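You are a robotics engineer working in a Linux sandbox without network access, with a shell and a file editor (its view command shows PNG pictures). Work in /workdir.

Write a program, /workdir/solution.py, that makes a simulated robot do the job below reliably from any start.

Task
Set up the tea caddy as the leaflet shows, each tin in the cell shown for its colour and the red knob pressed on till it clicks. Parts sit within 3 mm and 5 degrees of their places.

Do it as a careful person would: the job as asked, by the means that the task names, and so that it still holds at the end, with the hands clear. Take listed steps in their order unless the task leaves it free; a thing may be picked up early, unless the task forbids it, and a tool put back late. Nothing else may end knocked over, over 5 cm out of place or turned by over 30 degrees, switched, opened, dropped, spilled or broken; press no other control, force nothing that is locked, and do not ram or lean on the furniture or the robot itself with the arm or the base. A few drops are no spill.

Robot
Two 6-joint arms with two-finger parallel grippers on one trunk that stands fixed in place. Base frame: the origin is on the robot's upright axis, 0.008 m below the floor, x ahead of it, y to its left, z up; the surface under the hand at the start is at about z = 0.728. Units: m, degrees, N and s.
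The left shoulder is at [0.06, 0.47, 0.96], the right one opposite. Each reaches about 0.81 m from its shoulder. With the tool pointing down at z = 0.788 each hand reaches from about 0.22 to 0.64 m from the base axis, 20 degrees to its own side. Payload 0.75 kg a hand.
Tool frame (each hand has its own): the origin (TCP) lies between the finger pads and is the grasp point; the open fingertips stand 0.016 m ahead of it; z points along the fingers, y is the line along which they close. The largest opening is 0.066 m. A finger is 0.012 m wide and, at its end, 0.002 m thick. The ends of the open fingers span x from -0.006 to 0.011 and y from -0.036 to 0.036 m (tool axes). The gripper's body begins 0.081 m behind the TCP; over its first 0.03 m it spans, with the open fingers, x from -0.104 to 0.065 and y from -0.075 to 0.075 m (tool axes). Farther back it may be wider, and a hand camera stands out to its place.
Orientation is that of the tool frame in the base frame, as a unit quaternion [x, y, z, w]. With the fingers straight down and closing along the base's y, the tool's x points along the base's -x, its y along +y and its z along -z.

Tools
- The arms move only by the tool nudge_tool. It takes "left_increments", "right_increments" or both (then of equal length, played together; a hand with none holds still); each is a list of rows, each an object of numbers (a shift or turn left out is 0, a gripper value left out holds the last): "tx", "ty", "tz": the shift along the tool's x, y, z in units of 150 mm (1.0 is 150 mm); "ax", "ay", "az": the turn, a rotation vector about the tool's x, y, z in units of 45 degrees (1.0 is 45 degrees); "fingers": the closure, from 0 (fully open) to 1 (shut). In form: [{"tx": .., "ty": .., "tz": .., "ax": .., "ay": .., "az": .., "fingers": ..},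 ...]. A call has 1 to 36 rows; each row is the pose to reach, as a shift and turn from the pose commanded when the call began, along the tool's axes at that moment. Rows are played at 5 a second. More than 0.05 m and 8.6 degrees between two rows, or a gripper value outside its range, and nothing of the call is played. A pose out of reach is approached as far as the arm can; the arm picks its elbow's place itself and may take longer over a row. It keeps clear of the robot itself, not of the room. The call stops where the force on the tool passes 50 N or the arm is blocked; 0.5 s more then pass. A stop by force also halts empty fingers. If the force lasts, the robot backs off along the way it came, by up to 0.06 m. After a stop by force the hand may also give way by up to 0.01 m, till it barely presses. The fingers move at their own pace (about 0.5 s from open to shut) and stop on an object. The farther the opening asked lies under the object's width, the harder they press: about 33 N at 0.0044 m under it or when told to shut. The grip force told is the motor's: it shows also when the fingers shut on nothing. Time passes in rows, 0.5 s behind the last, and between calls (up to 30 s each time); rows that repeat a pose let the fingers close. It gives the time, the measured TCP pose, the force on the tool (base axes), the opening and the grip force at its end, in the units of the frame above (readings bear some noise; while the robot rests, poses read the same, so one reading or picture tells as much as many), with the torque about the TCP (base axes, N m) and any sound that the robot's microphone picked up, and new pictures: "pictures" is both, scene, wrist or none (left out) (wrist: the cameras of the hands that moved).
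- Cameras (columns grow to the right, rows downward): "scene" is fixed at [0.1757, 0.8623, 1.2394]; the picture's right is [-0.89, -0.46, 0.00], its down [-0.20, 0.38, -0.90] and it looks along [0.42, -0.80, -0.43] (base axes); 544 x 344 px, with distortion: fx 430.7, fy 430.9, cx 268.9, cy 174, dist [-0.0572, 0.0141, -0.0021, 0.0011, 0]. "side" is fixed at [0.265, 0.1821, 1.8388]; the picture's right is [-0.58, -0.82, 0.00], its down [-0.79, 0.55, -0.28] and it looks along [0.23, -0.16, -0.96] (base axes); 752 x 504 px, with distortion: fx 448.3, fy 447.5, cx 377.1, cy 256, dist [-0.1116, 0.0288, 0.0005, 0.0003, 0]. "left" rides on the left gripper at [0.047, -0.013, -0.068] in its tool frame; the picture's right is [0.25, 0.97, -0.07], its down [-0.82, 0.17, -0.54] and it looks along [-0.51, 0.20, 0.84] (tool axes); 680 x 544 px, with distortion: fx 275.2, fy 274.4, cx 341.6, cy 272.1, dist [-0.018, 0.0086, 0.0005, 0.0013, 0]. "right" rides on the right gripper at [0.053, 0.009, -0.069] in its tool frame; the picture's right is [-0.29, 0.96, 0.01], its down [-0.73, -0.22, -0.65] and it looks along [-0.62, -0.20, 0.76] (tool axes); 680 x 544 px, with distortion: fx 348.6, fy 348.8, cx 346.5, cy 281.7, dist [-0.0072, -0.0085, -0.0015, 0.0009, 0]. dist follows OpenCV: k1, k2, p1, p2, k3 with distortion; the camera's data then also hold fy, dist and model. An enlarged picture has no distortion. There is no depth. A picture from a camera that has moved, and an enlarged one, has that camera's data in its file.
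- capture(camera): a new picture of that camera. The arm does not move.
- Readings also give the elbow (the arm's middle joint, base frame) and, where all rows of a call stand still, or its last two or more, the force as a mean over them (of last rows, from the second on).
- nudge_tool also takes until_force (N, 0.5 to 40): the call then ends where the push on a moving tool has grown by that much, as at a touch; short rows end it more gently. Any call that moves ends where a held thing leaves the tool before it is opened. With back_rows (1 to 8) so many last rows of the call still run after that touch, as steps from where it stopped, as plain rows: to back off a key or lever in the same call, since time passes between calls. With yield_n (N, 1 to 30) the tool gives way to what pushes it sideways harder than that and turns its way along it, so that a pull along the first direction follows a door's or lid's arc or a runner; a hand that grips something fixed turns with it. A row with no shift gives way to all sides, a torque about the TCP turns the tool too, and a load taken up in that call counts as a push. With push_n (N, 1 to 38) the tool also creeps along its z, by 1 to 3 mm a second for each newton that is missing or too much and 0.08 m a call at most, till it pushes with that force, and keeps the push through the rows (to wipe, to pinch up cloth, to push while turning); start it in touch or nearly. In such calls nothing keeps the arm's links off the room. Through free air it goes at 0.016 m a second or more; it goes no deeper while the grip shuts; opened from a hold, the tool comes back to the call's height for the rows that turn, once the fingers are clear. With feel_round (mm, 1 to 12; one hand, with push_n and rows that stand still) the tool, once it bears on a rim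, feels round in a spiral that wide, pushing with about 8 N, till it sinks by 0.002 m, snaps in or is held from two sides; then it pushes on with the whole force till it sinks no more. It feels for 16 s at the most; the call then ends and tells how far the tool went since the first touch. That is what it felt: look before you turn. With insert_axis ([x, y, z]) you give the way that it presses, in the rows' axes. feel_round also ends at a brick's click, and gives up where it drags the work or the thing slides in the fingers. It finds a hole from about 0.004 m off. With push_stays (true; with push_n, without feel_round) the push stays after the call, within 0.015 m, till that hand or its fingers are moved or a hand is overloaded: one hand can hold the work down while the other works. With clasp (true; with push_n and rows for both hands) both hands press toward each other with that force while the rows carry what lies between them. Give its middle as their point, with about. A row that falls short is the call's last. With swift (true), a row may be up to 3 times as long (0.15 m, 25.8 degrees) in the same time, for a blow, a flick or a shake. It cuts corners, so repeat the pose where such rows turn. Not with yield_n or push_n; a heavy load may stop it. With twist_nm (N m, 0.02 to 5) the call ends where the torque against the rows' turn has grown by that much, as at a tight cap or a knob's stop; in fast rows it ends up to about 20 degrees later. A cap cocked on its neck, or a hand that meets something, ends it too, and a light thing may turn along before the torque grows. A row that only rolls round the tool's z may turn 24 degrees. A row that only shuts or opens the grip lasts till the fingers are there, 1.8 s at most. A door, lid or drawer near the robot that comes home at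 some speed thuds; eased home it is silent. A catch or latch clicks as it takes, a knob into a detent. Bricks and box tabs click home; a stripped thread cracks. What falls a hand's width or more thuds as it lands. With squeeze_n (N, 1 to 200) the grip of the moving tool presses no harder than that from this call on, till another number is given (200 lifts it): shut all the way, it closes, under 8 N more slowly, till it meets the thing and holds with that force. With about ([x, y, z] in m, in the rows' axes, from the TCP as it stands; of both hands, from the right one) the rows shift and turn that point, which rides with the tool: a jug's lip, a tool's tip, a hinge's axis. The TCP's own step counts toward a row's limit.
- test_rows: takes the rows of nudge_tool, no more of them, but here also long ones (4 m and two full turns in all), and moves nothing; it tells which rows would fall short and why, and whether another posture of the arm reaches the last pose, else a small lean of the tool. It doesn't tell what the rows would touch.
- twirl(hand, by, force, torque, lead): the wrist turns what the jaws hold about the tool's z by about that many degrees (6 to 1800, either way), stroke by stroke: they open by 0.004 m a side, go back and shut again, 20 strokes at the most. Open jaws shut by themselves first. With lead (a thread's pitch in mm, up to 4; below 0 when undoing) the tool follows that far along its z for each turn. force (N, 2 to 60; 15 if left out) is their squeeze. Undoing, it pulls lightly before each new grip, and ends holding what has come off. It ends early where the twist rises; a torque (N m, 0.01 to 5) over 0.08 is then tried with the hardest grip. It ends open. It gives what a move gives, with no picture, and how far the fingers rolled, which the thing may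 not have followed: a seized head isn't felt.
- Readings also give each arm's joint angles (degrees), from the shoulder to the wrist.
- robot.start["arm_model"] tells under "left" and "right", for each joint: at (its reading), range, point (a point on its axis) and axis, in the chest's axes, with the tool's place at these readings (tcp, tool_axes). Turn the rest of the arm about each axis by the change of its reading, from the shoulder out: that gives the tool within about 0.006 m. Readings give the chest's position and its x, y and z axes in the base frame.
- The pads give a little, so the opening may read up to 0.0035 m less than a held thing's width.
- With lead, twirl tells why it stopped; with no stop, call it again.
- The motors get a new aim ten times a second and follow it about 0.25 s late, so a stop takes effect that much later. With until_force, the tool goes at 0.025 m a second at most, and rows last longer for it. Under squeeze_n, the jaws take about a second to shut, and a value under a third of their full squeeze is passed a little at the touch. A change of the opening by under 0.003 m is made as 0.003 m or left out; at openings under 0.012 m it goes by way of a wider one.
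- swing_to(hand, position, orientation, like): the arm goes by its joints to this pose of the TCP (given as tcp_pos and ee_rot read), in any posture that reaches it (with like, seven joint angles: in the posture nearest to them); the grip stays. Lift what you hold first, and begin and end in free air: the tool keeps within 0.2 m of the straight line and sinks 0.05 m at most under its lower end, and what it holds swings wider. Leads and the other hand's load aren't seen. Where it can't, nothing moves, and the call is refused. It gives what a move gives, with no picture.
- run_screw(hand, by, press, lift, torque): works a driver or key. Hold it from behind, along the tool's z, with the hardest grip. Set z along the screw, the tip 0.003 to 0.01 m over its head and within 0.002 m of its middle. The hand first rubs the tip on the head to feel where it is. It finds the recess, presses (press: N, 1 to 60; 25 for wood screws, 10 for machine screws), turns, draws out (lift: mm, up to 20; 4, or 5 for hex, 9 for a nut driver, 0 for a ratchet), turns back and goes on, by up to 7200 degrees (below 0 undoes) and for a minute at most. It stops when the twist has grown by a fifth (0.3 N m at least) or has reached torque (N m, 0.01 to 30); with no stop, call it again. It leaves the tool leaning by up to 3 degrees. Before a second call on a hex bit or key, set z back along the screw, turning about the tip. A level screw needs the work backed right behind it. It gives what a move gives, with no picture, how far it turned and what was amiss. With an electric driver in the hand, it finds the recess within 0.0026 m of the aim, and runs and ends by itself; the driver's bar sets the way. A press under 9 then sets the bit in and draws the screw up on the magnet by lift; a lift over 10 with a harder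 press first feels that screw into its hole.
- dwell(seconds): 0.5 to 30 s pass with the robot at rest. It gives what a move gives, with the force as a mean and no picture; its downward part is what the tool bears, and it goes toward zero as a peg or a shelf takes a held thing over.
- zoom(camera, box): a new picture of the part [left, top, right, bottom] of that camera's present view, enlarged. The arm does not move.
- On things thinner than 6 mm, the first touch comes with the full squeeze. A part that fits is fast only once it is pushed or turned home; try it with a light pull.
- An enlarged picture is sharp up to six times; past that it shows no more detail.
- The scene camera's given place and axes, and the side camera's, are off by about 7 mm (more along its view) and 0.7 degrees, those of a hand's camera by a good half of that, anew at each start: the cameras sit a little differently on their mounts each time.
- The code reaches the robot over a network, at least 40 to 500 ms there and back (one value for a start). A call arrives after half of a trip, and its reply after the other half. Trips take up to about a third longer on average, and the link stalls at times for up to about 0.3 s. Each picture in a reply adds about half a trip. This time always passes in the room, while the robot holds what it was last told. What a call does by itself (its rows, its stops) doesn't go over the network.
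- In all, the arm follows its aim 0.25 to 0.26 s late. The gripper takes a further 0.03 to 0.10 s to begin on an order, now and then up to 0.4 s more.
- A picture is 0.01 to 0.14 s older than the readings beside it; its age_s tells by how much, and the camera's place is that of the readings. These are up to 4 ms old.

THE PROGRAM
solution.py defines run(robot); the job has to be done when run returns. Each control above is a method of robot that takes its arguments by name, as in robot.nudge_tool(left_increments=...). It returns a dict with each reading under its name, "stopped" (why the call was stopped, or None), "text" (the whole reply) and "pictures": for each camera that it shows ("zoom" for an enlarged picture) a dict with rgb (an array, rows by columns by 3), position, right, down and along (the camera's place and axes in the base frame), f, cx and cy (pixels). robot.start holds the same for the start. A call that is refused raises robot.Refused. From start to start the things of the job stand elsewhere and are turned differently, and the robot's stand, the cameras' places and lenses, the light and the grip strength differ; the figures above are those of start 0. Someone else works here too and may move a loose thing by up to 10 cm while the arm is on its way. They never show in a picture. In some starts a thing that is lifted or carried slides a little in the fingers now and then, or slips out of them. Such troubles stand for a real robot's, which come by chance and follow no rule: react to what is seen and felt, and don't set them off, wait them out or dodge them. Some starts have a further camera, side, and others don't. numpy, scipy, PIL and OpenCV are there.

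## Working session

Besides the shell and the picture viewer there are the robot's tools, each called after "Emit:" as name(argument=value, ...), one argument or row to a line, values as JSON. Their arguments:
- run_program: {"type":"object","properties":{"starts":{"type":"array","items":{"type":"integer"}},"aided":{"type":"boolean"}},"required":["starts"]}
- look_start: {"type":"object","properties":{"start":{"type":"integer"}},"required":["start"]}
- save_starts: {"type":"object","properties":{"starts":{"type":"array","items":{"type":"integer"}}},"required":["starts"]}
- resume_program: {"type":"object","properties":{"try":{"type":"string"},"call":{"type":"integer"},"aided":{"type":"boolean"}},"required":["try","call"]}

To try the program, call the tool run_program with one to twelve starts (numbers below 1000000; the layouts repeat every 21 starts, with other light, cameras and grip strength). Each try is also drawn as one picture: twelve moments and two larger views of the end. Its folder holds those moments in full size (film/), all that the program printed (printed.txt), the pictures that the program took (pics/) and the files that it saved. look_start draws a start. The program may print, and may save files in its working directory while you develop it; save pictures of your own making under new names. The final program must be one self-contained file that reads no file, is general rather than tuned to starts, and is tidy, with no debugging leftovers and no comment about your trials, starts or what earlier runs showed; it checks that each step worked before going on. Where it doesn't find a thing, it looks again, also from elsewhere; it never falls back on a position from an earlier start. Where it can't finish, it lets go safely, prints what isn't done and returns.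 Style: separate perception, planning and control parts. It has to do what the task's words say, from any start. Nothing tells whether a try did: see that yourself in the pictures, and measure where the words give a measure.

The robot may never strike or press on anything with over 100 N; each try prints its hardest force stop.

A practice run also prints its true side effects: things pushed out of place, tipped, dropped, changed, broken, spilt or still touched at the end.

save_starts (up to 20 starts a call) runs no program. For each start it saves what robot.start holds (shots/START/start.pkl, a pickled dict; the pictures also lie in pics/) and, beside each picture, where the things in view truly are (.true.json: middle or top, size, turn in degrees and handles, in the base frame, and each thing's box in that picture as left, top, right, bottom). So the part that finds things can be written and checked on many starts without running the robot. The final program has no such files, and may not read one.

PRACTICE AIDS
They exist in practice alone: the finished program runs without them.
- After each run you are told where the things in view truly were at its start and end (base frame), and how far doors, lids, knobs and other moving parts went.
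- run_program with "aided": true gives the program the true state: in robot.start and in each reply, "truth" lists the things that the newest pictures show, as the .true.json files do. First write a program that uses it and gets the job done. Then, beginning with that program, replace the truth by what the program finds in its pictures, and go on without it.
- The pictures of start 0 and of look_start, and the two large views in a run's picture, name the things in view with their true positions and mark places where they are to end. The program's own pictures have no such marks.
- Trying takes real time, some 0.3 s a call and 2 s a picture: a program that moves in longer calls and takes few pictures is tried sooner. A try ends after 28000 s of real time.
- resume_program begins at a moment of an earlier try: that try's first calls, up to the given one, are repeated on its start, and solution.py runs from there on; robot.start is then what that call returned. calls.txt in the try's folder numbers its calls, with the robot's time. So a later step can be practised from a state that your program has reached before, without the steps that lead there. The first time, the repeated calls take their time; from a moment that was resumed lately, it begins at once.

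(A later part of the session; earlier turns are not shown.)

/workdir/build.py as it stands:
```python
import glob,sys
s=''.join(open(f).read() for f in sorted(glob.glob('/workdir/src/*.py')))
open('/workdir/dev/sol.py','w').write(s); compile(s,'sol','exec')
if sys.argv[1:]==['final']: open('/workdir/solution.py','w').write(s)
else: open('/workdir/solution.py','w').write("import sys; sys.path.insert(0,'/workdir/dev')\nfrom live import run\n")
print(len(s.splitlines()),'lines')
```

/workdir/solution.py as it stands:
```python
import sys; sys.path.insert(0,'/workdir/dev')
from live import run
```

```bash
cd /workdir; cat src/k_job.py
```

```text
# =============================================================================
# The job
# =============================================================================

ATTEMPTS = 10


class Job(Skills):
    def __init__(self, robot):
        super().__init__(robot)
        self.shots, self.order, self.bench, self.rack_home = [], None, None, None

    # ---- getting to know the scene ----

    def survey(self):
        """Look over the table with both hands; each further survey adds pictures from other places."""
        world, again = self.world, len(self.shots) // (2 * len(SURVEY))
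        aside = 0.05 * bool(again) * turn(Z * 2.1 * again) @ X
        for arm in self.arms:
            self.rig.reset_aim(arm)
        for arm in sorted(self.arms, key=lambda a: -a.tool.p[2]):
            self.retire(arm)
        for arm in self.arms:
            for eye, target, roll, width in SURVEY:
                self.look_from(arm, eye + aside / 2, target + 2 * aside[:2], roll, width * MM)
                self.shots.append(self.eyes.shot(arm))
            self.retire(arm)
        shots = self.shots[-4 * len(SURVEY):]
        if world.caddy.lost:
            for arm in self.arms:
                calibrate_mount(arm.chain, [shot for shot in shots if shot.limb.chain is arm.chain])
            calibrate_arms([arm.chain for arm in self.arms], shots, world)
        for arm in self.arms:
            arm.place()
        readings = [order for order in (read_leaflet(shot.view, world) for shot in shots) if order]
        self.order = max(readings, key=readings.count, default=self.order)
        find_lost(Search([shot.view for shot in shots], world), world)
        if world.missing or not self.order:
            raise Trouble(f"the {world.missing[0].name if world.missing else 'leaflet'} isn't found")
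        self.shots = []

    # ---- keeping the caddy within reach ----

    def clear_bench(self):
        """Stand aside the tins and the knob where they would be too close to the caddy."""
        ghost = self.world.caddy.copy_at(self.bench)
        for _ in range(6):
            near = [b for b in self.world.small if ghost.distance(b.outside(b.shape.skin)).min() < 45 * MM]
            if near and not self.right.held:
                self.park(plan_access(self.planner, self.right, near[0], self.users_of(near[0]), [ghost]))

    def users_of(self, part):
        """The hands that have to reach a parked part."""
        return list({self.hand_for(part), self.left}) if part is self.world.knob else [self.hand_for(part)]

    def bring_caddy(self):
        """Both hands have to reach all of the caddy from above; bring it near, and back if it gets moved."""
        caddy = self.world.caddy
        for _ in range(4):
            if self.bench is not None and np.all(np.abs(difference(self.bench, caddy.T)) < spreads(20, 9)):
                return
            self.bench = work_place(self.planner, caddy)
            self.clear_bench()
            free = [arm for arm in self.arms if not arm.held]
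            plan = len(free) == 2 and plan_carry(self.planner, caddy, self.bench)
            if plan:
                self.carry(caddy, *plan)
            elif len(free) == 2:
                move = plan_drawing_near(self.planner, caddy)
                self.slide(move.arm, caddy, move.poses[-1])
            else:
                self.slide(free[0], caddy, self.bench)

    # ---- dividers, card and tins ----

    def align(self, arm, focus, optional=()):
        """Measure where the held part and the caddy are, with both cameras."""
        self.check_hold(arm)
        views = self.eyes.views(arm) + self.eyes.views(self.rig.other(arm), focus)
        self.track_held(arm, views, {self.world.caddy: PUSHED}, optional)

    def post_watcher(self, move, focus):
        """Put the other hand's camera on the focus points, out of the way of the move and across its own camera's view."""
        hand = self.planner.ghost(move.arm, move.poses[-1] @ move.grip, move.target.width)
        if not self.watch(self.rig.other(move.arm), focus, crowd=move.arm.bodies + hand.bodies, ignore=[move.part],
                          along=hand.tool.T[:3, 1]):
            raise Trouble(f"no place from which to watch the {move.part.name}")

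    def leave_seated(self, move, seat, spread):
        """Let go, back off and return how far the part sits from its seat, in the seat's axes."""
        arm, part, caddy = move.arm, move.part, self.world.caddy
        self.check_hold(arm)
        self.let_go(arm, move.target.width, caddy)
        part.local = seat
        self.move_by(arm, 45 * MM * Z)
        views = self.eyes.views(arm) + self.eyes.views(self.rig.other(arm), part.outside(part.shape.vertices))
        self.eyes.track(views, {caddy: PUSHED, part: spread})
        return difference(seat, part.local)

    def insert(self, arm, seat, depth, foot, focus):
        """Guide the held plate's foot into grooves whose mouths lie `depth` above its seat."""
        plate, caddy, rig = arm.held, self.world.caddy, self.rig

        def goal(rise):
            return caddy.T @ shift(rise * Z) @ seat @ inverse(plate.local)

        self.align(arm, focus)
        for slack in np.linspace(3, 5, 4) * MM:
            rig.settle(arm, goal(depth + 7 * MM), 2.5 * MM, apply(plate.local, foot))
            self.align(arm, focus)
            rig.settle(arm, goal(depth + 2.5 * MM), 1.1 * MM, apply(plate.local, foot))
            if rig.feed(arm, goal(-0.5 * MM), -Z, plate.local[:3, 3]) < slack:
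                rig.relax(arm)
                self.align(arm, focus, [plate])
                if rig.feed(arm, goal(slack - MM), -Z, plate.local[:3, 3]) < slack:
                    return
        raise Trouble(f"the {plate.name} doesn't go in")

    def plan_plate(self, plate, target):
        """A move for a divider or the card; first the rack is drawn near, or a fallen one is passed from hand to hand."""
        arm, rack = self.hand_for(plate), self.world.rack
        move = plan_move(self.planner, arm, plate, target, 10)
        if move is None and plate.parent is rack and plate.upright:
            self.rack_home = rack.T if self.rack_home is None else self.rack_home
            self.slide(arm, rack, nearer_rack(self.planner, arm, rack, plate, target))
        move = move or plan_move(self.planner, arm, plate, target)
        if move is None:
            if not arm.held:
                self.pick(plan_lift(self.planner, arm, plate))
            move = plan_exchange(self.planner, arm, self.rig.other(arm), target)
            self.travel(arm, move.poses[0] @ inverse(plate.local))
            self.check_hold(arm)
            self.track_held(arm, self.eyes.views(arm), {})
            self.take_over(move.arm, move.grip, move.source)
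        return move

    def slot_in(self, plate, seat):
        """Lower a divider or the card into its grooves."""
        caddy = self.world.caddy
        foot = np.outer((-1, 0, 1), X) * plate.shape.vertices[:, 0].max() * plate.scale

        def seated():
            return plate.parent is caddy and plate.upright and any(
                np.abs(apply(plate.local, foot) - apply(T, foot)).max() < 2.8 * MM for T in spun(seat, 2))

        if seated():
            return
        depth = RIM * MM * caddy.scale - seat[2, 3]
        hover = ((POST_TOP if plate.shape is LONG else RIM) * caddy.scale + 12) * MM
        move = self.plan_plate(plate, Station(twins(plate, caddy.T @ seat), hover * Z, thickness_of(plate) + 8 * MM))
        seat = inverse(caddy.T) @ move.poses[-1]
        focus = apply(move.poses[-1], np.vstack([foot + (depth + rise * MM) * Z for rise in (3, 25)]))
        self.fetch(move)
        self.post_watcher(move, focus)
        self.insert(move.arm, seat, depth, foot, focus)
        if apply(twist(self.leave_seated(move, seat, SEATED)), foot)[:, 2].max() > 2.5 * MM:
            raise Trouble(f"the {plate.name} isn't down")

    def return_rack(self):
        rack = self.world.rack
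        if self.rack_home is not None and norm(rack.p - self.rack_home[:3, 3]) > 25 * MM:
            self.slide(self.left, rack, self.rack_home)

    def plan_small(self, arm, part, target):
        """A move for a tin or the knob; things are first stood elsewhere if that gives a better grip."""
        for bound in (20,) * 4 if part.parent else (4, 8, 12, 20, 20):
            move = plan_move(self.planner, arm, part, target, bound)
            if move:
                return move
            giver = self.hand_for(part)
            self.park(giver is not arm and plan_handover(self.planner, giver, arm, part, target)
                      or plan_access(self.planner, giver, part, self.users_of(part)))
        raise Trouble(f"no grip for the {part.name}")

    def off_middle(self, tin, cell):
        return norm(tin.local[:3, 3] - cell[:3, 3]) if tin.parent is self.world.caddy and tin.upright else np.inf

    def stand_in(self, tin, cell):
        """Stand a tin in its cell, and take it up again while it stands too far from the middle."""
        for within in (1.6, 2.0, 2.1, 2.3):
            if self.off_middle(tin, cell) > within * MM:
                self.lower_tin(tin, cell)
        if self.off_middle(tin, cell) > 2.6 * MM:
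            raise Trouble(f"the {tin.name} stands off the middle of its cell")

    def lower_tin(self, tin, cell):
        arm, caddy, rig = self.hand_for(tin), self.world.caddy, self.rig
        inside = self.off_middle(tin, cell) < 15 * MM
        target = Station(spun(caddy.T @ cell), (TIN_HEIGHT * tin.scale + 20) * MM * Z, thickness_of(tin) + 8 * MM)
        move = self.plan_small(arm, tin, target)
        seat = inverse(caddy.T) @ move.poses[-1]
        focus = apply(move.poses[-1], corners((-18, -18, 55), (18, 18, TIN_HEIGHT)) * MM * tin.scale)

        def goal(rise):
            return shift(rise * Z) @ caddy.T @ seat @ inverse(tin.local)

        (self.pick if inside else self.fetch)(move)
        self.post_watcher(move, focus)
        if not inside:
            self.align(arm, focus)
            for rise in (target.way_out[2] - 5 * MM, RIM * MM):
                rig.settle(arm, goal(rise), 2.5 * MM, tin.local[:3, 3])
        rig.settle(arm, goal(7 * MM), 2.5 * MM, tin.local[:3, 3])
        self.align(arm, focus)
        for within in np.geomspace(0.8, 2, 9) * MM:
            rig.follow({arm: arm.line(goal(2 * MM))})
            if norm(difference(shift(2 * MM * Z) @ caddy.T @ seat, tin.T)[:3] * (1, 1, 0.5)) < within:
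                break
        self.leave_seated(move, seat, IN_CELL)

    def check_tins(self):
        """Placing a tin may have shifted its neighbour, and the rod will bar the way to them."""
        caddy, tins = self.world.caddy, [self.world.tins[colour] for colour in self.order]
        lids = np.array([tin.at(0, 0, TIN_HEIGHT + 2) for tin in tins])
        if not any(arm.held for arm in self.arms):
            for arm in self.arms:
                self.watch(arm, lids, 0.26, 50, self.rig.other(arm).bodies)
            self.eyes.track(self.eyes.views(self.left, lids) + self.eyes.views(self.right, lids),
                            {caddy: PUSHED, **dict.fromkeys(tins, 0.5 * IN_CELL)}, tins)
        for tin, cell in zip(tins, self.world.seats(TIN)):
            if self.off_middle(tin, cell) > 2.5 * MM:
                self.stand_in(tin, cell)

    # ---- the handle ----

    def lead_through(self, move, face):
        """Lead the rod through the post whose near face lies at this x of the caddy.

        The caddy slides away when the rod catches, so each stretch is checked by eye.
        """
        arm, rod, caddy, rig = move.arm, move.part, self.world.caddy, self.rig
        seat, tip = inverse(caddy.T) @ move.poses[-1], ROD_LENGTH * MM * rod.scale * Z
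        depth, shoulder = face * MM * caddy.scale - apply(seat, tip)[0], (ROD_STUB + 3) * MM * rod.scale
        focus = caddy.outside(corners((face + 3, -10, HOLE - 10), (face + 40, 10, HOLE + 10)) * MM)

        def to_go():
            return (inverse(caddy.T) @ rod.T - seat)[0, 3]

        def goal(back):
            aside = min(catches // 2, 1.5) * MM * turn(X * 2.4 * catches) @ Z * (back > depth - shoulder - 10 * MM)
            return caddy.T @ shift(back * X + aside) @ seat @ inverse(rod.local)

        self.post_watcher(move, focus)
        self.align(arm, focus)
        for catches in range(8):
            if to_go() > depth:
                rig.settle(arm, goal(depth + 7 * MM), 2.5 * MM, apply(rod.local, tip))
                self.align(arm, focus)
            rig.settle(arm, goal(min(to_go() + 5 * MM, depth + 2.5 * MM)), 1.1 * MM, apply(rod.local, tip))
            aimed = to_go()
            while to_go() < aimed + 3.5 * MM:
                if to_go() < 3 * MM:
                    return
                aimed = depth - shoulder - 5 * MM if to_go() > depth - shoulder else to_go() - 60 * MM
                aimed = aimed if aimed > 6 * MM else -0.5 * MM
                rig.feed(arm, goal(aimed), -caddy.T[:3, 0], apply(rod.local, tip))
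                rig.relax(arm)
                self.align(arm, focus, [rod])
        raise Trouble("the rod doesn't go in")

    def thread_rod(self):
        """The right hand leads the rod through its post; the left takes it over and leads it through the other."""
        world, caddy, rod, left, right = self.world, self.world.caddy, self.world.rod, self.left, self.right
        if rod.parent is caddy and world.rod_to_go is not None and world.rod_to_go < 5:
            return
        if not left.held:
            first, second = plan_threading(self.planner, caddy, rod)
            if first:
                (self.fetch if world.rod_to_go is None else self.pick)(first)
                right.exit = unit(first.target.way_out), (first.poses[-1] @ first.grip)[:3, 3] + first.target.way_out
                self.lead_through(first, LENGTH + POST)
            rod.local = rod.local @ pose(turn(Z * yaw_of(inverse(rod.T) @ second.poses[-1])))
            above = Station([rod.T], -45 * MM * (rod.T @ second.grip)[:3, 2], second.target.width)
            if right.held:
                self.take_over(left, second.grip, above)
            else:
                self.reach_for(left, rod, second.grip, above, LYING_ROUND)
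                self.take(left, rod, second.grip)
                left.exit = None
        move = plan_rod_home(self.planner, caddy, rod)
        seat = inverse(caddy.T) @ move.poses[-1]
        self.lead_through(move, -LENGTH)
        self.leave_seated(move, seat, THREADED)

    def touch(self, arm, part, z, facing):
        """Bring the fingertips close to the end face of the rod or the knob."""
        move, rod = plan_touch(self.planner, arm, part, z, facing), self.world.rod
        grip = inverse(part.T) @ move.poses[0] @ move.grip
        self.hover(arm, part.T @ grip, move.source.way_out, OPENING)
        self.eyes.track(self.eyes.views(arm), {self.world.caddy: PUSHED, rod: THREADED}, [rod])
        self.rig.grip({arm: move.source.width})
        self.rig.settle(arm, shift(0.1 * move.source.way_out) @ part.T @ grip, 1.5 * MM)
        return grip

    def squeeze_handle(self, goals):
        """Press knob and rod together ever harder, until the knob clicks."""
        rig, axis = self.rig, self.world.rod.T[:3, 2]
        joints = {arm: arm.line(goal)[-1] for arm, goal in goals.items()}
        try:
            for force in (0, 2, *range(4, 29, 3)):
                rig.ease({arm: arm.pressing_aim(-force * arm.chain.side * axis, q=q) for arm, q in joints.items()})
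                if rig.clicks or rig.reply["left_force"] @ axis > 33:
                    break
        finally:
            rig.relax(*self.arms)

    def fit_knob(self):
        """The left hand presses the knob on while the right one backs the rod's head."""
        rig, left, right = self.rig, self.left, self.right
        caddy, knob, rod = self.world.caddy, self.world.knob, self.world.rod
        seat = shift((ROD_LENGTH - ROD_STUB) * MM * rod.scale * Z)

        def home():
            """The rod's pose when its head lies against the post."""
            return rod.T @ shift(difference(rod.local, rod_seat(caddy))[2] * Z)

        def on_stub(back):
            return home() @ shift(back * Z) @ seat @ inverse(knob.local)

        if knob.parent is not rod:
            target = Station(spun(home() @ seat), 50 * MM * rod.T[:3, 2], thickness_of(knob) + 16 * MM, crowd=pressing_room())
            move = self.plan_small(left, knob, target)
            seat = inverse(home()) @ move.poses[-1]
            focus = apply(move.poses[-1], corners((-14, -14, 2), (14, 14, 50)) * MM)
            self.fetch(move)
            self.post_watcher(move, focus)
            self.align(left, focus)
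            rig.settle(left, on_stub(32 * MM), 2 * MM, knob.local[:3, 3])
            self.align(left, focus)
            backing = self.touch(right, rod, 0, -1)
            rig.feed(right, home() @ shift(-MM * Z) @ backing, rod.T[:3, 2], force=1.5)
            self.check_hold(left)
            self.track_held(left, self.eyes.views(left), {caddy: PUSHED, rod: THREADED}, [rod, knob], 0.3)
            rig.settle(left, on_stub(15 * MM), 0.9 * MM, knob.local[:3, 3])
            rig.clicks = 0
            self.squeeze_handle({left: on_stub(3 * MM), right: home() @ backing})
            if not rig.clicks and norm(difference(home() @ seat, knob.T)[:3]) > 7 * MM:
                raise Trouble("the knob doesn't go onto the rod")
            self.let_go(left, target.width, rod)
            knob.local = seat
        elif not rig.clicks:
            backing, pressing = self.touch(right, rod, 0, -1), self.touch(left, knob, KNOB_HEIGHT, 1)
            self.squeeze_handle({left: home() @ knob.local @ pressing, right: home() @ backing})
        for arm in self.arms:
            self.withdraw(arm)
        if not rig.clicks:
            self.eyes.track(self.eyes.views(left), {caddy: PUSHED, knob: THREADED})
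            raise Trouble("the knob hasn't clicked")

    def clear_hands(self):
        for arm in self.arms:
            self.retire(arm)

    # ---- the order of the work, and what to do about trouble ----

    def steps(self):
        """The steps in the leaflet's order: a description, the action and the part that it needs."""
        world = self.world
        shorts = sorted(world.shorts, key=lambda plate: norm(plate.p - self.left.chain.shoulder))
        plates = zip([*shorts, world.long, world.card], [*world.seats(SHORT), *world.seats(LONG), *world.seats(CARD)])
        tins = zip([world.tins[colour] for colour in self.order], world.seats(TIN))
        return [*((f"slot in the {plate.name}", partial(self.slot_in, plate, seat), plate) for plate, seat in plates),
                ("put the rack back", self.return_rack, None),
                *((f"stand the {tin.name} in its cell", partial(self.stand_in, tin, seat), tin) for tin, seat in tins),
                ("check the tins", self.check_tins, None), ("thread the rod", self.thread_rod, world.rod),
                ("press on the knob", self.fit_knob, world.knob), ("take the hands away", self.clear_hands, None)]

    def prepare(self, part):
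        """Before work on a part, the hands hold nothing else and the caddy is within reach."""
        for arm in self.arms:
            if arm.held and (arm.held is not part or (part is self.world.knob and arm is self.right)):
                self.park(plan_access(self.planner, arm, arm.held, self.users_of(arm.held)))
        if self.world.knob.parent is not self.world.rod and (part is self.world.knob or self.world.rod_to_go is None):
            self.bring_caddy()

    def recover(self, trouble, part):
        """Back out of the work and find out how things stand now."""
        for arm in sorted(self.arms, key=lambda arm: bool(arm.held)):
            if arm.held:
                with contextlib.suppress(Unseen):
                    self.check_hold(arm)
            self.withdraw(arm)
        body = next(iter(self.world.missing), trouble.body if isinstance(trouble, Unseen) else part)
        holder = self.holder_of(body)
        if body and not holder:
            self.review(body)
        elif holder and isinstance(trouble, Unseen):
            self.eyes.find_in_hand(holder, self.eyes.views(self.left) + self.eyes.views(self.right), self.in_hand(holder))

    def attempt(self, action, part=None):
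        trouble = None
        for _ in range(ATTEMPTS):
            try:
                if trouble:
                    self.recover(trouble, part)
                if part:
                    self.prepare(part)
                return action()
            except Trouble as new_trouble:
                trouble = new_trouble
                print(f"Trouble: {trouble}.")
        raise trouble

    def lay_down(self, arm):
        """Lower what the hand holds onto a free part of the table, and let go."""
        part, width = arm.held, min(arm.width + 20 * MM, OPENING)
        self.withdraw(arm)
        if arm is not self.left or part is not self.world.rod:
            low = part.outside(part.shape.vertices)[:, 2].min()
            for spot in free_spots(self.planner, part, [arm]):
                goal = shift(spot[:3, 3] - (*part.outside(part.shape.centre)[:2], low)) @ arm.tool.T
                if arm.chain.strain(goal) < 1 and self.planner.route(arm, shift(45 * MM * Z) @ goal):
                    self.hover(arm, goal, 45 * MM * Z)
                    self.rig.feed(arm, goal, -Z, force=2.0)
                    break
        self.let_go(arm, width)

    def give_up(self):
        for arm in self.arms:
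            with contextlib.suppress(Trouble):
                if arm.held:
                    self.lay_down(arm)
                self.retire(arm)

    def work(self):
        steps = [("find the parts and set up the caddy", self.survey, None)]
        try:
            self.attempt(self.survey)
            steps = self.steps()
            while steps:
                self.attempt(*steps[0][1:])
                steps.pop(0)
            print("The caddy is set up, and the knob has clicked.")
        except Trouble as trouble:
            self.give_up()
            print(f"Stopped because {trouble}. Not done: {', '.join(name for name, _, _ in steps)}.")


def run(robot):
    Job(robot).work()
```

```bash
cd /workdir; python3 build.py; cd dev; cat t15.py; (time python3 t15.py ../runs/028_start*/shots.pkl) 2>&1 | tail -40
```

```text
2653 lines
import sys,pickle,time; from truthy import *
def v(x): return '['+' '.join(f'{k:.1f}' for k in x)+']'
U=spreads(1,1)
_m=Search.merit; M=[]
def mm(s,b,T,sp):
    r=_m(s,b,T,sp); M.append((b.name,r,T[2,2])); return r
Search.merit=mm
def test(f):
    M.clear()
    shots=pickle.load(open(f,'rb'))[0]; st=int(f.split('start')[-1].split('/')[0]) if 'runs' in f else int(f.split('/')[-1][:-4]); tw=fill(World(),saved(st%21))
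    t0=time.time(); chains=list({s.limb.chain.name:s.limb.chain for s in shots}.values())
    for c in chains: c.offsets=c.sag=np.zeros(6)
    w=World(); calibrate_arms(chains,shots,w); print('##',st,v(difference(tw.caddy.T,w.caddy.T)/U),'%.3f %.3f'%(w.scale,tw.scale),'%.1fs'%(time.time()-t0),end=' ')
    find_lost(Search([s.view for s in shots],w),w); A=tw.caddy.T@inverse(w.caddy.T)
    for b in w.things[1:]:
        e=min(norm(apply(A,b.p)-t.p) for t in tw.things if t.name==b.name)/MM
        if b.lost or e>5: print(b.name,'LOST' if b.lost else '%.0f'%e,end='; ')
    print('%.1fs'%(time.time()-t0),end=' ')
    print(' '.join(n[:2]+':'+'/'.join('%d'%(100*r) for k,r,z in M if k==n) for n in dict.fromkeys(m[0] for m in M))); return shots,w
    R=[read_leaflet(s.view,w) for s in shots]; print({''.join(c[0] for c in r):R.count(r) for r in R if r},'%.1fs'%(time.time()-t0))
    return shots,w
if __name__=='__main__':
  for st in sys.argv[1:]: test(st)
## 0 [-0.5 0.3 -0.8 0.0 0.0 0.1] 1.061 1.061 4.3s 14.7s ra:122/143/143 ro:168/0 re:97/83 or:94/74 ye:94/77 gr:96/87 te:100/78 pu:89/64 wh:148/116 bl:126/106 kn:112/89 ro:98
## 10 [2.4 -4.3 -0.1 0.0 0.0 0.6] 0.976 0.973 4.1s rod's rest 6; 13.8s ra:117/145/145 ro:170/0 re:100/85 or:107/90 ye:100/78 gr:88/81 te:118/89 pu:102/78 wh:160/140 bl:123/86 kn:98/81 ro:93
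## 2 [-4.6 0.9 -2.0 0.0 0.0 0.9] 1.017 1.015 4.1s 13.8s ra:112/138/138 ro:163/126 re:93/81 or:94/87 ye:87/62 gr:95/74 te:98/90 pu:82/75 wh:126/117 bl:113/91 kn:98/80 ro:84
## 3 [1.9 -1.4 0.5 0.0 0.0 0.1] 0.931 0.933 4.2s 13.9s ra:112/130/130 ro:169/0 re:101/89 or:96/79 ye:101/77 gr:87/79 te:108/92 pu:100/87 wh:143/121 bl:112/86 kn:99/69 ro:98
## 5 [1.7 4.0 -0.2 0.0 0.0 0.5] 1.002 1.000 4.0s rod's rest 6; 13.6s ra:110/125/125 ro:159/0 re:88/64 or:96/79 ye:109/83 gr:92/78 te:90/74 pu:88/74 wh:132/110 bl:112/85 kn:101/80 ro:97
## 6 [1.7 0.5 -0.9 0.0 0.0 -0.2] 0.963 0.960 4.0s 13.4s ra:117/135/135 ro:0/166 re:93/80 or:88/83 ye:101/87 gr:94/83 te:100/79 pu:94/76 wh:131/116 bl:121/114 kn:98/80 ro:93
## 8 [1.1 -2.1 -3.0 0.0 0.0 -0.2] 1.023 1.021 4.0s 13.4s ra:0/144/144 ro:172/0 re:87/77 or:104/98 ye:88/70 gr:93/70 te:94/82 pu:96/83 wh:153/130 bl:116/100 kn:119/85 ro:89
## 9 [-4.2 3.8 -0.7 0.0 0.0 1.3] 1.050 1.049 4.1s 14.0s ra:0/137/137 ro:161/0 re:94/73 or:91/79 ye:86/65 gr:97/80 te:100/84 pu:88/70 wh:149/123 bl:123/95 kn:102/84 ro:86

real	1m51.268s
user	1m50.510s
sys	0m0.370s
```

```bash
cd /workdir; cat src/f_finding.py src/g_tracking.py
```

```text
# Brightness against the table's, as a logarithm, for the colours that have no hue.
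BRIGHTNESS = {"white": (0.2, 9), "black": (-9, -0.5), "grey": (-9, -0.45)}
CLEARLY = 0.6
LYING = pose(turn(Y * np.pi / 2))


def resemblance(tones, colour):
    """How much each tone (two chroma values and the brightness) looks like the colour, from 0 to 1."""
    hue = np.array(CHROMA[colour], np.float32)
    share = np.clip(tones[..., :2] @ hue / (hue @ hue + 1e-6), 0.6, 1.2)
    misfit = ((tones[..., :2] - share[..., None] * hue) ** 2).sum(-1) / (0.07 + 0.16 * norm(hue)) ** 2
    misfit += ((tones[..., 2] - np.clip(tones[..., 2], *BRIGHTNESS.get(colour, (-1.2, 9)))) / 0.1) ** 2
    return np.exp(-misfit / 2)


def pixel_grid(view, step):
    return np.stack(np.meshgrid(*(np.arange(n // step) * step + (step - 1) / 2 for n in view.size)), -1)


def tones_of(view, world):
    """The picture's chroma and brightness, balanced on the table top."""
    rgb = cv2.GaussianBlur(view.rgb, (3, 3), 0)
    tones = np.dstack([chroma(rgb), np.log(rgb.max(2) + np.float32(6))])
    pixels, eye = pixel_grid(view, 12).reshape(-1, 2), view.camera.p
    rays = view.rays(pixels)
    spots = eye + rays * (eye[2] - world.table) / np.maximum(-rays[:, 2:], 1e-3)
    bare = (np.abs(spots[:, :2] - (0.48, 0)) < (0.25, 0.55)).all(1) & (first_hits(eye, spots, world.known + view.masks)[1] < 0)
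    columns, rows = pixels[bare if bare.sum() > 30 else ...].astype(int).T
    return tones - np.median(tones[rows, columns], axis=0) + np.float32([*CHROMA["table"], 0])


def probes_of(body, stance, count=48):
    """Points in the body's upper part, and points close beside it, in its own frame."""
    shape = body.shape
    placed = apply(stance, shape.vertices)
    lo, hi = placed.min(0) - (0.016, 0.016, 0), placed.max(0) + (0.016, 0.016, 0)
    lo[2] = hi[2] - (4 * MM if shape is TIN and stance[2, 2] > 0.5 else 0.7 * (hi[2] - lo[2]))
    points = np.random.default_rng(0).uniform(lo, hi, (3000, 3))
    beside = (hull_planes(placed[:, :2]) @ np.c_[points[:, :2], np.ones(len(points))].T).max(0)
    points = apply(inverse(stance), points)
    return [body.scale * points[chosen][:count] for chosen in (shape.distance(points) < 0, np.abs(beside - 0.01) < 0.005)]


class Search:
    """Finds things on the table: the views vote by colour for poses, and the edges decide among the best."""

    STEP = 6 * MM

    def __init__(self, views, world, middle=(0.52, 0), reach=(0.34, 0.66)):
        self.views, self.world = views, world
        self.tones = [cv2.resize(tones_of(view, world), None, fx=1 / 4, fy=1 / 4, interpolation=cv2.INTER_AREA) for view in views]
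        self.rays = [view.rays(pixel_grid(view, 4).reshape(-1, 2)) for view in views]
        self.depths = [np.where(self._paper(*seen), 0, np.inf) for seen in zip(views, self.tones, self.rays)]
        self.behind = [np.full(len(rays), "", "U8") for rays in self.rays]
        spans = [np.arange(m - r - 0.12, m + r + 0.12, self.STEP) for m, r in zip(middle, reach)]
        self.grid = np.stack(np.meshgrid(*spans, indexing="ij"), -1)
        self.allowed = (np.abs(self.grid - middle[:2]) < reach).all(-1)
        self.levels = {}
        self.cover([world.trunk], masks=True)

    def _paper(self, view, tones, rays):
        """The white areas that are too large for a tin, with what is printed on them."""
        white = (resemblance(tones, "white") > 0.3).astype(np.uint8)
        labels = cv2.connectedComponents(white)[1]
        depth = (view.camera.p[2] - self.world.table) / np.maximum(-rays[:, 2], 0.2)
        large = np.bincount(labels.ravel(), (4 * depth / view.focal[0]) ** 2) > 0.02
        return cv2.morphologyEx(white * large[labels], cv2.MORPH_CLOSE, np.ones((13, 13))).ravel() > 0

    def cover(self, bodies, masks=False):
        """Note for each pixel how far away these bodies are, and their colour."""
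        for view, rays, depth, behind in zip(self.views, self.rays, self.depths, self.behind):
            shown = [*bodies, *view.masks * masks]
            distance, index = first_hits(view.camera.p, view.camera.p + rays, shown)
            nearer = distance < depth
            depth[nearer], behind[nearer] = distance[nearer], np.array([b.colour for b in shown])[index[nearer]]

    def likeness(self, colour):
        """For each view, how much each pixel speaks for the colour, and up to what depth it can tell."""
        for tones, depth, behind in zip(self.tones, self.depths, self.behind):
            tones, depth = tones.reshape(-1, 3), depth.copy()
            likeness = resemblance(tones, colour)
            for known in set(behind) - {""}:
                there = behind == known
                likeness[there] *= likeness[there] > resemblance(tones[there], known)
                if norm(np.subtract(CHROMA[known], CHROMA[colour])) < 0.1:
                    depth[there] = 0
            yield likeness, depth

    def share(self, likeness, level):
        """The share of the views in which each grid point at this level has the colour."""
        points = np.dstack([self.grid, np.full(self.allowed.shape, self.world.table + (level + 0.5) * self.STEP)])
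        if level not in self.levels:
            self.levels[level] = [(np.where(view.holds(p), (p + 0.5) // 4 @ (1, view.size[0] // 4), 0).astype(np.int16),
                                   np.where(view.holds(p), np.linalg.norm(points - view.camera.p, axis=2), np.inf).astype(np.float16))
                                  for view in self.views for p in [view.project(points)]]
        seen = [(alike[cells], far < depth[cells]) for (alike, depth), (cells, far) in zip(likeness, self.levels[level])]
        return sum(alike * free for alike, free in seen) / (1 + sum(free for _, free in seen))

    def scores(self, body, stances):
        """How well the body's colour fits at each grid point; a stance is its pose over the table's origin."""
        share = cache(partial(self.share, list(self.likeness(body.colour))))
        scores = np.zeros((len(stances), *self.allowed.shape), np.float32)
        for probes, weight in zip(probes_of(body, stances[0]), (1, -0.8)):
            for stance, score in zip(stances, scores):
                for x, y, z in apply(stance, probes) / self.STEP:
                    score += weight / len(probes) * np.roll(share(max(int(z), 0)), (-round(x), -round(y)), (0, 1))
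        return scores

    def peaks(self, scores, stances, count=3):
        """The poses with the highest scores, some way apart."""
        scores = np.where(self.allowed, scores, -1)
        for _ in range(count):
            k, *cell = np.unravel_index(np.argmax(scores), scores.shape)
            spot = self.grid[tuple(cell)]
            yield shift((*spot, self.world.table)) @ stances[k]
            scores[:, np.linalg.norm(self.grid - spot, axis=-1) < 30 * MM] = -1
            if scores.max() < 0.12:
                return

    def gains(self, colour, point):
        """For each view, what each pixel is worth to the silhouette of a thing near this point."""
        return [np.float32((likeness - 0.4) * ((depth > norm(point - view.camera.p)) | (depth > 0.1) & (likeness > 0.4)))
                .reshape(view.size[::-1] // 4) for view, (likeness, depth) in zip(self.views, self.likeness(colour))]

    def overlaps(self, bodies, gains, reach=0):
        """For each view, how well the silhouettes cover their colour when shifted, and the best shift (px)."""
        solids = [body.outside(solid) for body in bodies for solid in body.shape.solids]
        points, ends = np.vstack(solids), np.cumsum(list(map(len, solids)))[:-1]
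        for view, gain in zip(self.views, gains):
            silhouette = np.zeros(np.add(gain.shape, 2 * reach), np.float32)
            pixels = np.clip((view.project(points) + 0.5) / 4 + reach, -999, 999).astype(np.int32)
            for part in np.split(pixels, ends):
                cv2.fillConvexPoly(silhouette, cv2.convexHull(part), 1)
            scores = cv2.matchTemplate(silhouette, gain, cv2.TM_CCORR) if reach else (silhouette * gain).sum(keepdims=True)
            _, score, _, corner = cv2.minMaxLoc(scores)
            yield score, 4.0 * (reach - np.array(corner))

    def coverage(self, body, markers, point):
        """A function that tells for a pose of the body how well the markers' silhouettes cover their colours."""
        gains = {marker.colour: self.gains(marker.colour, point) for marker in markers}

        def score(T):
            body.put(T)
            return sum(score for colour in gains
                       for score, _ in self.overlaps([b for b in markers if b.colour == colour], gains[colour]))

        return score

    @staticmethod
    def polish(body, T, score, freedoms=(0, 1, 5), steps=(12, 12, 6, 3)):
        """Shift and turn the body, on the table unless it has more freedoms, to where the score is best."""
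        for step, freedom in itertools.product(steps, freedoms):
            move = np.eye(6)[freedom] * step * MM * (1 if freedom < 3 else 0.6 / body.shape.radius)
            middle = pose(turn(Z * yaw_of(T @ pose(turn(Z * np.pi / 2)))), apply(T, body.shape.centre * body.scale))
            T = max([middle @ twist(sign * move) @ inverse(middle) @ T for sign in (0, -1, 1)], key=score)
        return T

    def merit(self, body, T, spread):
        """Fit the body, with what it carries, from this pose on; 0 unless its edges are there."""
        group = self.world.group(body)
        body.put(T)
        fit = Fit(list(itertools.product(self.views, group)), [b for b in self.world.things if not b.lost or b in group],
                  {body: spread_about(body, shift(body.middle), spread)}, (1, 0.6, 0.3, 0.1))
        count, share = fit.support()
        return fit.evidence() * (count > 15 and share > 0.35)

    def accept(self, body):
        body.put(body.T, self.world.carrier_of(body))
        for b in self.world.group(body):
            b.lost = False
        self.cover(self.world.group(body))

    def tumbled(self, body):
        """Poses for a part that has come to rest on other things, in any way."""
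        likeness = list(self.likeness(body.colour))
        cloud = np.array([np.maximum(self.share(likeness, level) - 0.4, 0) * self.allowed for level in range(26)])
        cloud = gaussian_filter(cloud, 0.35 * body.shape.radius / self.STEP, mode="constant")
        level, *cell = np.unravel_index(np.argmax(cloud), cloud.shape)
        point = np.r_[self.grid[tuple(cell)], self.world.table + (level + 0.5) * self.STEP]
        score = self.coverage(body, [body], point)
        poses = [pose(R, point) @ shift(-body.shape.centre * body.scale) for R in Rotation.random(400, 0).as_matrix()]
        for count, steps in ((16, (24, 12)), (6, (24, 12, 12, 6)), (3, (12, 6, 6, 3, 3))):
            poses = [self.polish(body, T, score, range(6), steps) for T in sorted(poses, key=score)[-count:]]
        return [T for T in poses if score(T) > 0]

    def guesses(self, body):
        """Lists of poses worth trying, with their spreads: on the table, in a seat, and anywhere."""
        vacancies = self.world.vacancies(body)
        for stances, spread in stances_of(body):
            scores = self.scores(body, stances) * self.allowed
            for T in self.peaks(scores, stances) if scores.max() > 0.1 else ():
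                if body.shape not in (TIN, KNOB):
                    T = self.polish(body, T, self.coverage(body, [body], apply(T, body.shape.centre)))
                yield [T], spread
        if body.shape not in (CADDY, RACK):
            yield vacancies, spreads((3, 3, 1), (0.5, 0.5, 0.5))
            yield self.tumbled(body), spreads(4, 5)

    def locate(self, body):
        """Take the best of the guesses; one that is clearly right and on the table ends the search."""
        before, best, most = body.T, None, 0
        for poses, spread in self.guesses(body):
            flips = [body.flipped(T) for T in poses if body.shape not in (CADDY, RACK)]
            for T in poses + flips:
                merit = self.merit(body, T, spread) * (0.85 if T[2, 2] < -0.9 else 1)
                if merit > 1.02 * most:
                    best, most = body.T, merit
            if most > CLEARLY and self.world.carrier_of(body.copy_at(best)) is None:
                break
        body.put(best if most else before)
        if most:
            self.accept(body)


def stances_of(body):
    """Groups of poses in which the body can rest over the table's origin, each with the spreads of such a pose."""
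    def turned(T, rise=0.0, step=5, middle=0.0, span=180):
        T = shift((rise * MM * Z - apply(T, body.shape.centre) * (1, 1, 0)) * body.scale) @ T
        return [pose(turn(Z * (middle + yaw * DEG))) @ T for yaw in range(-span, span, step)]

    level, round_, askew = spreads((5, 5, 1), (0.1, 0.1, 3)), spreads((5, 5, 1), (0.1, 0.1, 0)), spreads(6, 4)
    if body.shape in (TIN, KNOB):
        radius = TIN_RADIUS if body.shape is TIN else KNOB_RADIUS
        return [([pose()], round_), (turned(LYING, radius, 15), spreads((5, 5, 1), (0.5, 0.5, 8)))]
    if body.shape is ROD:
        return [(turned(LYING, rise, 4), askew) for rise in (ROD_AXIS - 3, 11)]
    if body.shape in (SHORT, LONG, CARD):
        return [(turned(pose(turn(X * np.pi / 2)), PLATE / 2), askew)]
    return [(turned(pose(), middle=yaw_of(body.T), span=90), level)]


def find_caddy(search, caddy):
    """A rough pose of the caddy, and how far each picture shows it from there, since the arms aren't calibrated yet."""
    def overlaps(T):
        caddy.put(T)
        return list(zip(*search.overlaps([caddy], gains, 12)))

    stances = stances_of(caddy)[0][0]
    voted = next(search.peaks(search.scores(caddy, stances), stances))
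    gains = search.gains(caddy.colour, voted[:3, 3])
    best = max([voted @ pose(turn(Z * yaw * DEG)) for yaw in range(-40, 41, 4)], key=lambda T: sum(overlaps(T)[0]))
    return overlaps(best)[1]


def find_rack(search, rack, plates):
    """Find the rack by its plates, and which slots hold the long divider and the card while all are there."""
    (stances, spread), before, slots = stances_of(rack)[0], rack.T, search.world.slots
    orders = [[plate.local for plate in plates]]
    if len(plates) == len(slots):
        orders = [[slots[k] for k in order] for order in itertools.permutations(range(5)) if order[0] < order[1] < order[2]]
    kinds = {plate.shape: plate for plate in plates}
    maps = {shape: search.scores(plate, [T @ slots[2] for T in stances]) for shape, plate in kinds.items()}

    def scores(order):
        return np.array([sum(np.roll(maps[plate.shape][k], -np.round((T @ slot)[:2, 3] / search.STEP).astype(int), (0, 1))
                             for plate, slot in zip(plates, order)) for k, T in enumerate(stances)])

    def merit(order):
        for plate, slot in zip(plates, order):
            plate.local = slot
        voted = next(search.peaks(scores(order), stances))
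        return search.merit(rack, search.polish(rack, voted, search.coverage(rack, plates, voted[:3, 3])), spread)

    if merit(max(sorted(orders, key=lambda order: scores(order).max())[-2:], key=merit)):
        group = [rack, *plates]
        Fit(list(itertools.product(search.views, group)), search.world.known + group,
            {rack: 0.5 * spread, **dict.fromkeys(plates, spreads((10, 0.3, 0.3), 0.2))}, (1, 0.6, 0.3, 0.1))
        search.accept(rack)
    else:
        rack.put(before)


def find_lost(search, world):
    """Search for all things whose places aren't known."""
    search.cover(world.known)
    for body in world.missing:
        if body is world.rack and len(world.group(body)) > 1:
            find_rack(search, body, world.group(body)[1:])
        elif body.parent is None and body is not world.rest:
            search.locate(body)
    if world.rest.lost and not world.rod.lost:
        middle, axis = world.rod.at(0, 0, ROD_LENGTH / 2), world.rod.T[:3, 2]
        under = pose(turn(Z * np.arctan2(axis[1], axis[0])), (*middle[:2], world.table))
        search.merit(world.rest, under, spreads((8, 8, 0.5), (0.1, 0.1, 5)))
        search.accept(world.rest)


def round_spots(mask):
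    """The middle of each round spot in the mask, and the matrix that maps the unit circle to its outline."""
    count, labels, stats, _ = cv2.connectedComponentsWithStats(mask.astype(np.uint8), connectivity=4)
    for k in range(1, count):
        left, top, width, height, area = stats[k]
        if 30 < area < 8000:
            pixels = np.argwhere(labels[top:top + height, left:left + width] == k)[:, ::-1] + (left, top)
            outline = 2 * np.linalg.cholesky(np.cov(pixels.T) + np.eye(2) / 12)
            if area > 0.9 * np.pi * np.linalg.det(outline):
                yield pixels.mean(0), outline


def read_leaflet(view, world):
    """The colours in the leaflet's view from above, back row first and from left to right; None if not seen."""
    tones = tones_of(view, world)
    wood = np.maximum(resemblance(tones, "oak"), 0.25)
    spots = [spot for colour in ("red", "yellow", "green", "teal", "purple", "black")
             for spot in round_spots(resemblance(tones, colour) > wood)]
    middles = np.array([middle for middle, _ in spots])
    cells = np.array([(column, row, 1) for row in range(2) for column in range(4)])
    patch = np.array([(a, b, 0) for a in (-0.15, 0, 0.15) for b in (-0.15, 0, 0.15)])
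    best, most = None, 0.3
    for (first, outline), second in itertools.product(spots, middles):
        across, ray = np.linalg.solve(outline, second - first), view.rays([first])[0]
        right = unit(view.project(view.camera.p + ray + 0.01 * np.cross(ray, Z)) - first)
        if not (2.1 < norm(across) < 3.6 and unit(second - first) @ right > 0.3):
            continue
        axes = np.array([second - first, outline @ (-across[1], across[0])])
        for cell in cells:
            lattice = np.vstack([axes, first - cell[:2] @ axes])
            gaps = np.linalg.norm(((cells @ lattice)[:, None] - middles) @ np.linalg.inv(axes), axis=2)
            near = gaps.min(1) < 0.35
            if near.sum() < 4 or np.linalg.matrix_rank(cells[near]) < 3:
                continue
            lattice = np.linalg.lstsq(cells[near], middles[gaps.argmin(1)[near]], rcond=None)[0]
            lids = np.median(cv2.remap(tones, np.float32((cells[:, None] + patch) @ lattice), None, cv2.INTER_LINEAR), axis=1)
            lids[:, 2] -= np.median(lids[:, 2]) - 0.1
            likeness = np.array([resemblance(lids, colour) for colour in TIN_COLOURS]).T
            rows, columns = linear_sum_assignment(-likeness)
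            if likeness[rows, columns].min() > most:
                best, most = tuple(TIN_COLOURS[k] for k in columns), likeness[rows, columns].min()
    return best


class Unseen(Trouble):
    """A thing isn't where it was thought to be."""

    def __init__(self, body):
        super().__init__(f"the {body.name} isn't where it was expected")
        self.body = body


class Eyes:
    """Takes pictures with the hand cameras and keeps the world's poses up to date."""

    def __init__(self, robot, world, arms):
        self.robot, self.world, self.arms = robot, world, arms

    def _other(self, arm):
        return self.arms[arm is self.arms[0]]

    def shot(self, arm):
        return Shot(self.robot.capture(camera=arm.name)["pictures"][arm.name], arm, self._other(arm))

    def views(self, arm, focus=None):
        """The arm's present view, and an enlargement around the focus points if that shows more."""
        masks = arm.fingers + self._other(arm).bodies
        views = [View(self.robot.capture(camera=arm.name)["pictures"][arm.name], arm.camera, masks)]
        if focus is not None:
            pixels, size = views[0].project(focus), views[0].size
            half = size / 2 * max(np.max((np.ptp(pixels, axis=0) + 50) / size), 0.25)
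            if half[0] < 0.33 * size[0] and views[0].holds(pixels).any():
                middle = np.clip((pixels.min(0) + pixels.max(0)) / 2, half, size - half)
                box = [int(v) for v in np.r_[middle - half, middle + half]]
                views.append(View(self.robot.zoom(camera=arm.name, box=box)["pictures"]["zoom"], arm.camera, masks))
        return views

    def fit(self, views, loose, rounds=(1.0, 0.5, 0.2, 0.06)):
        """Fit the loose bodies, and trim the poses of the hands that look."""
        bodies = self.world.group(self.world.rack) if self.world.rack in loose else list(loose)
        looking = [arm for arm in self.arms if any(view.camera is arm.camera for view in views)]
        hands = {arm.tool: spreads(1.0, 0.3) for arm in looking}
        return Fit(list(itertools.product(views, bodies)), [*self.world.known, self.world.trunk], {**loose, **hands}, rounds)

    def track(self, views, loose, optional=()):
        """Update the loose bodies from the views; all but the optional ones have to show."""
        expected, best, most = {body: body.local for body in loose}, None, -1
        for wider in (1, 3):
            fit = self.fit(views, {body: wider * spread for body, spread in loose.items()})
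            fit.undo()
            shares = {body: fit.support(body)[1] * (fit.support(body)[0] >= 8) for body in loose if body not in optional}
            if min(shares.values(), default=1) > most + 0.1 * (most >= 0.4):
                best, most, weakest = fit, min(shares.values(), default=1), min(shares, key=shares.get, default=None)
            if most > 0.7:
                break
        if most < 0.4:
            raise Unseen(weakest)
        best.redo()
        for arm in self.arms:
            arm.adopt_trim()
        for body, local in expected.items():
            if body.parent and np.abs(apply(local, body.shape.vertices) - apply(body.local, body.shape.vertices)).max() > 2 * MM:
                self.prefer(views, body, local, 0.25 * loose[body])

    def prefer(self, views, part, local, spread, favour=1.0):
        """A wide search may end on a neighbouring edge; take this other pose if it fits the views better."""
        options = []
        for start, factor in ((part.local, 1), (local, favour)):
            part.local = start
            fit = Fit([(view, part) for view in views], [*self.world.known, self.world.trunk], {part: spread}, (1, 0.4))
            options.append((factor * fit.evidence(), part.local))
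        part.local = max(options, key=lambda option: option[0])[1]
        return options[1][0] > options[0][0]

    def gone(self, views, bodies, update=False):
        """Those of the bodies that these views should show, but don't."""
        missing = []
        for body in bodies:
            middle = shift(body.middle)
            turns = (0.1, 0.1, 0) if body.shape in (TIN, KNOB) else (0.1, 0.1, 2)
            fit = Fit(list(itertools.product(views, self.world.group(body))), [*self.world.known, self.world.trunk],
                      {body: spread_about(body, middle, spreads((4, 4, 0.7), turns))})
            if sum(edges.outline.sum() for edges in fit.edges) > 14 and fit.support()[1] < 0.33:
                missing.append(body)
            if not update or body in missing:
                fit.undo()
        return missing

    def find_in_hand(self, arm, views, spread):
        """Search for a part that has slid or swivelled between the pads."""
        part, before, options = arm.held, arm.held.local, []
        for angle, drop in itertools.product(range(-60, 61, 12), (0, 10 * MM)):
            part.local = shift(PINCH - drop * arm.tool.T[2, :3]) @ pose(turn(Y * angle * DEG)) @ shift(-PINCH) @ before
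            fit = self.fit(views, {part: 2 * spread})
            options.append((np.prod(fit.support()) * (fit.support()[1] > 0.4), part.local))
            fit.undo()
        part.local = max([(1, before), *options], key=lambda option: option[0])[1]
```

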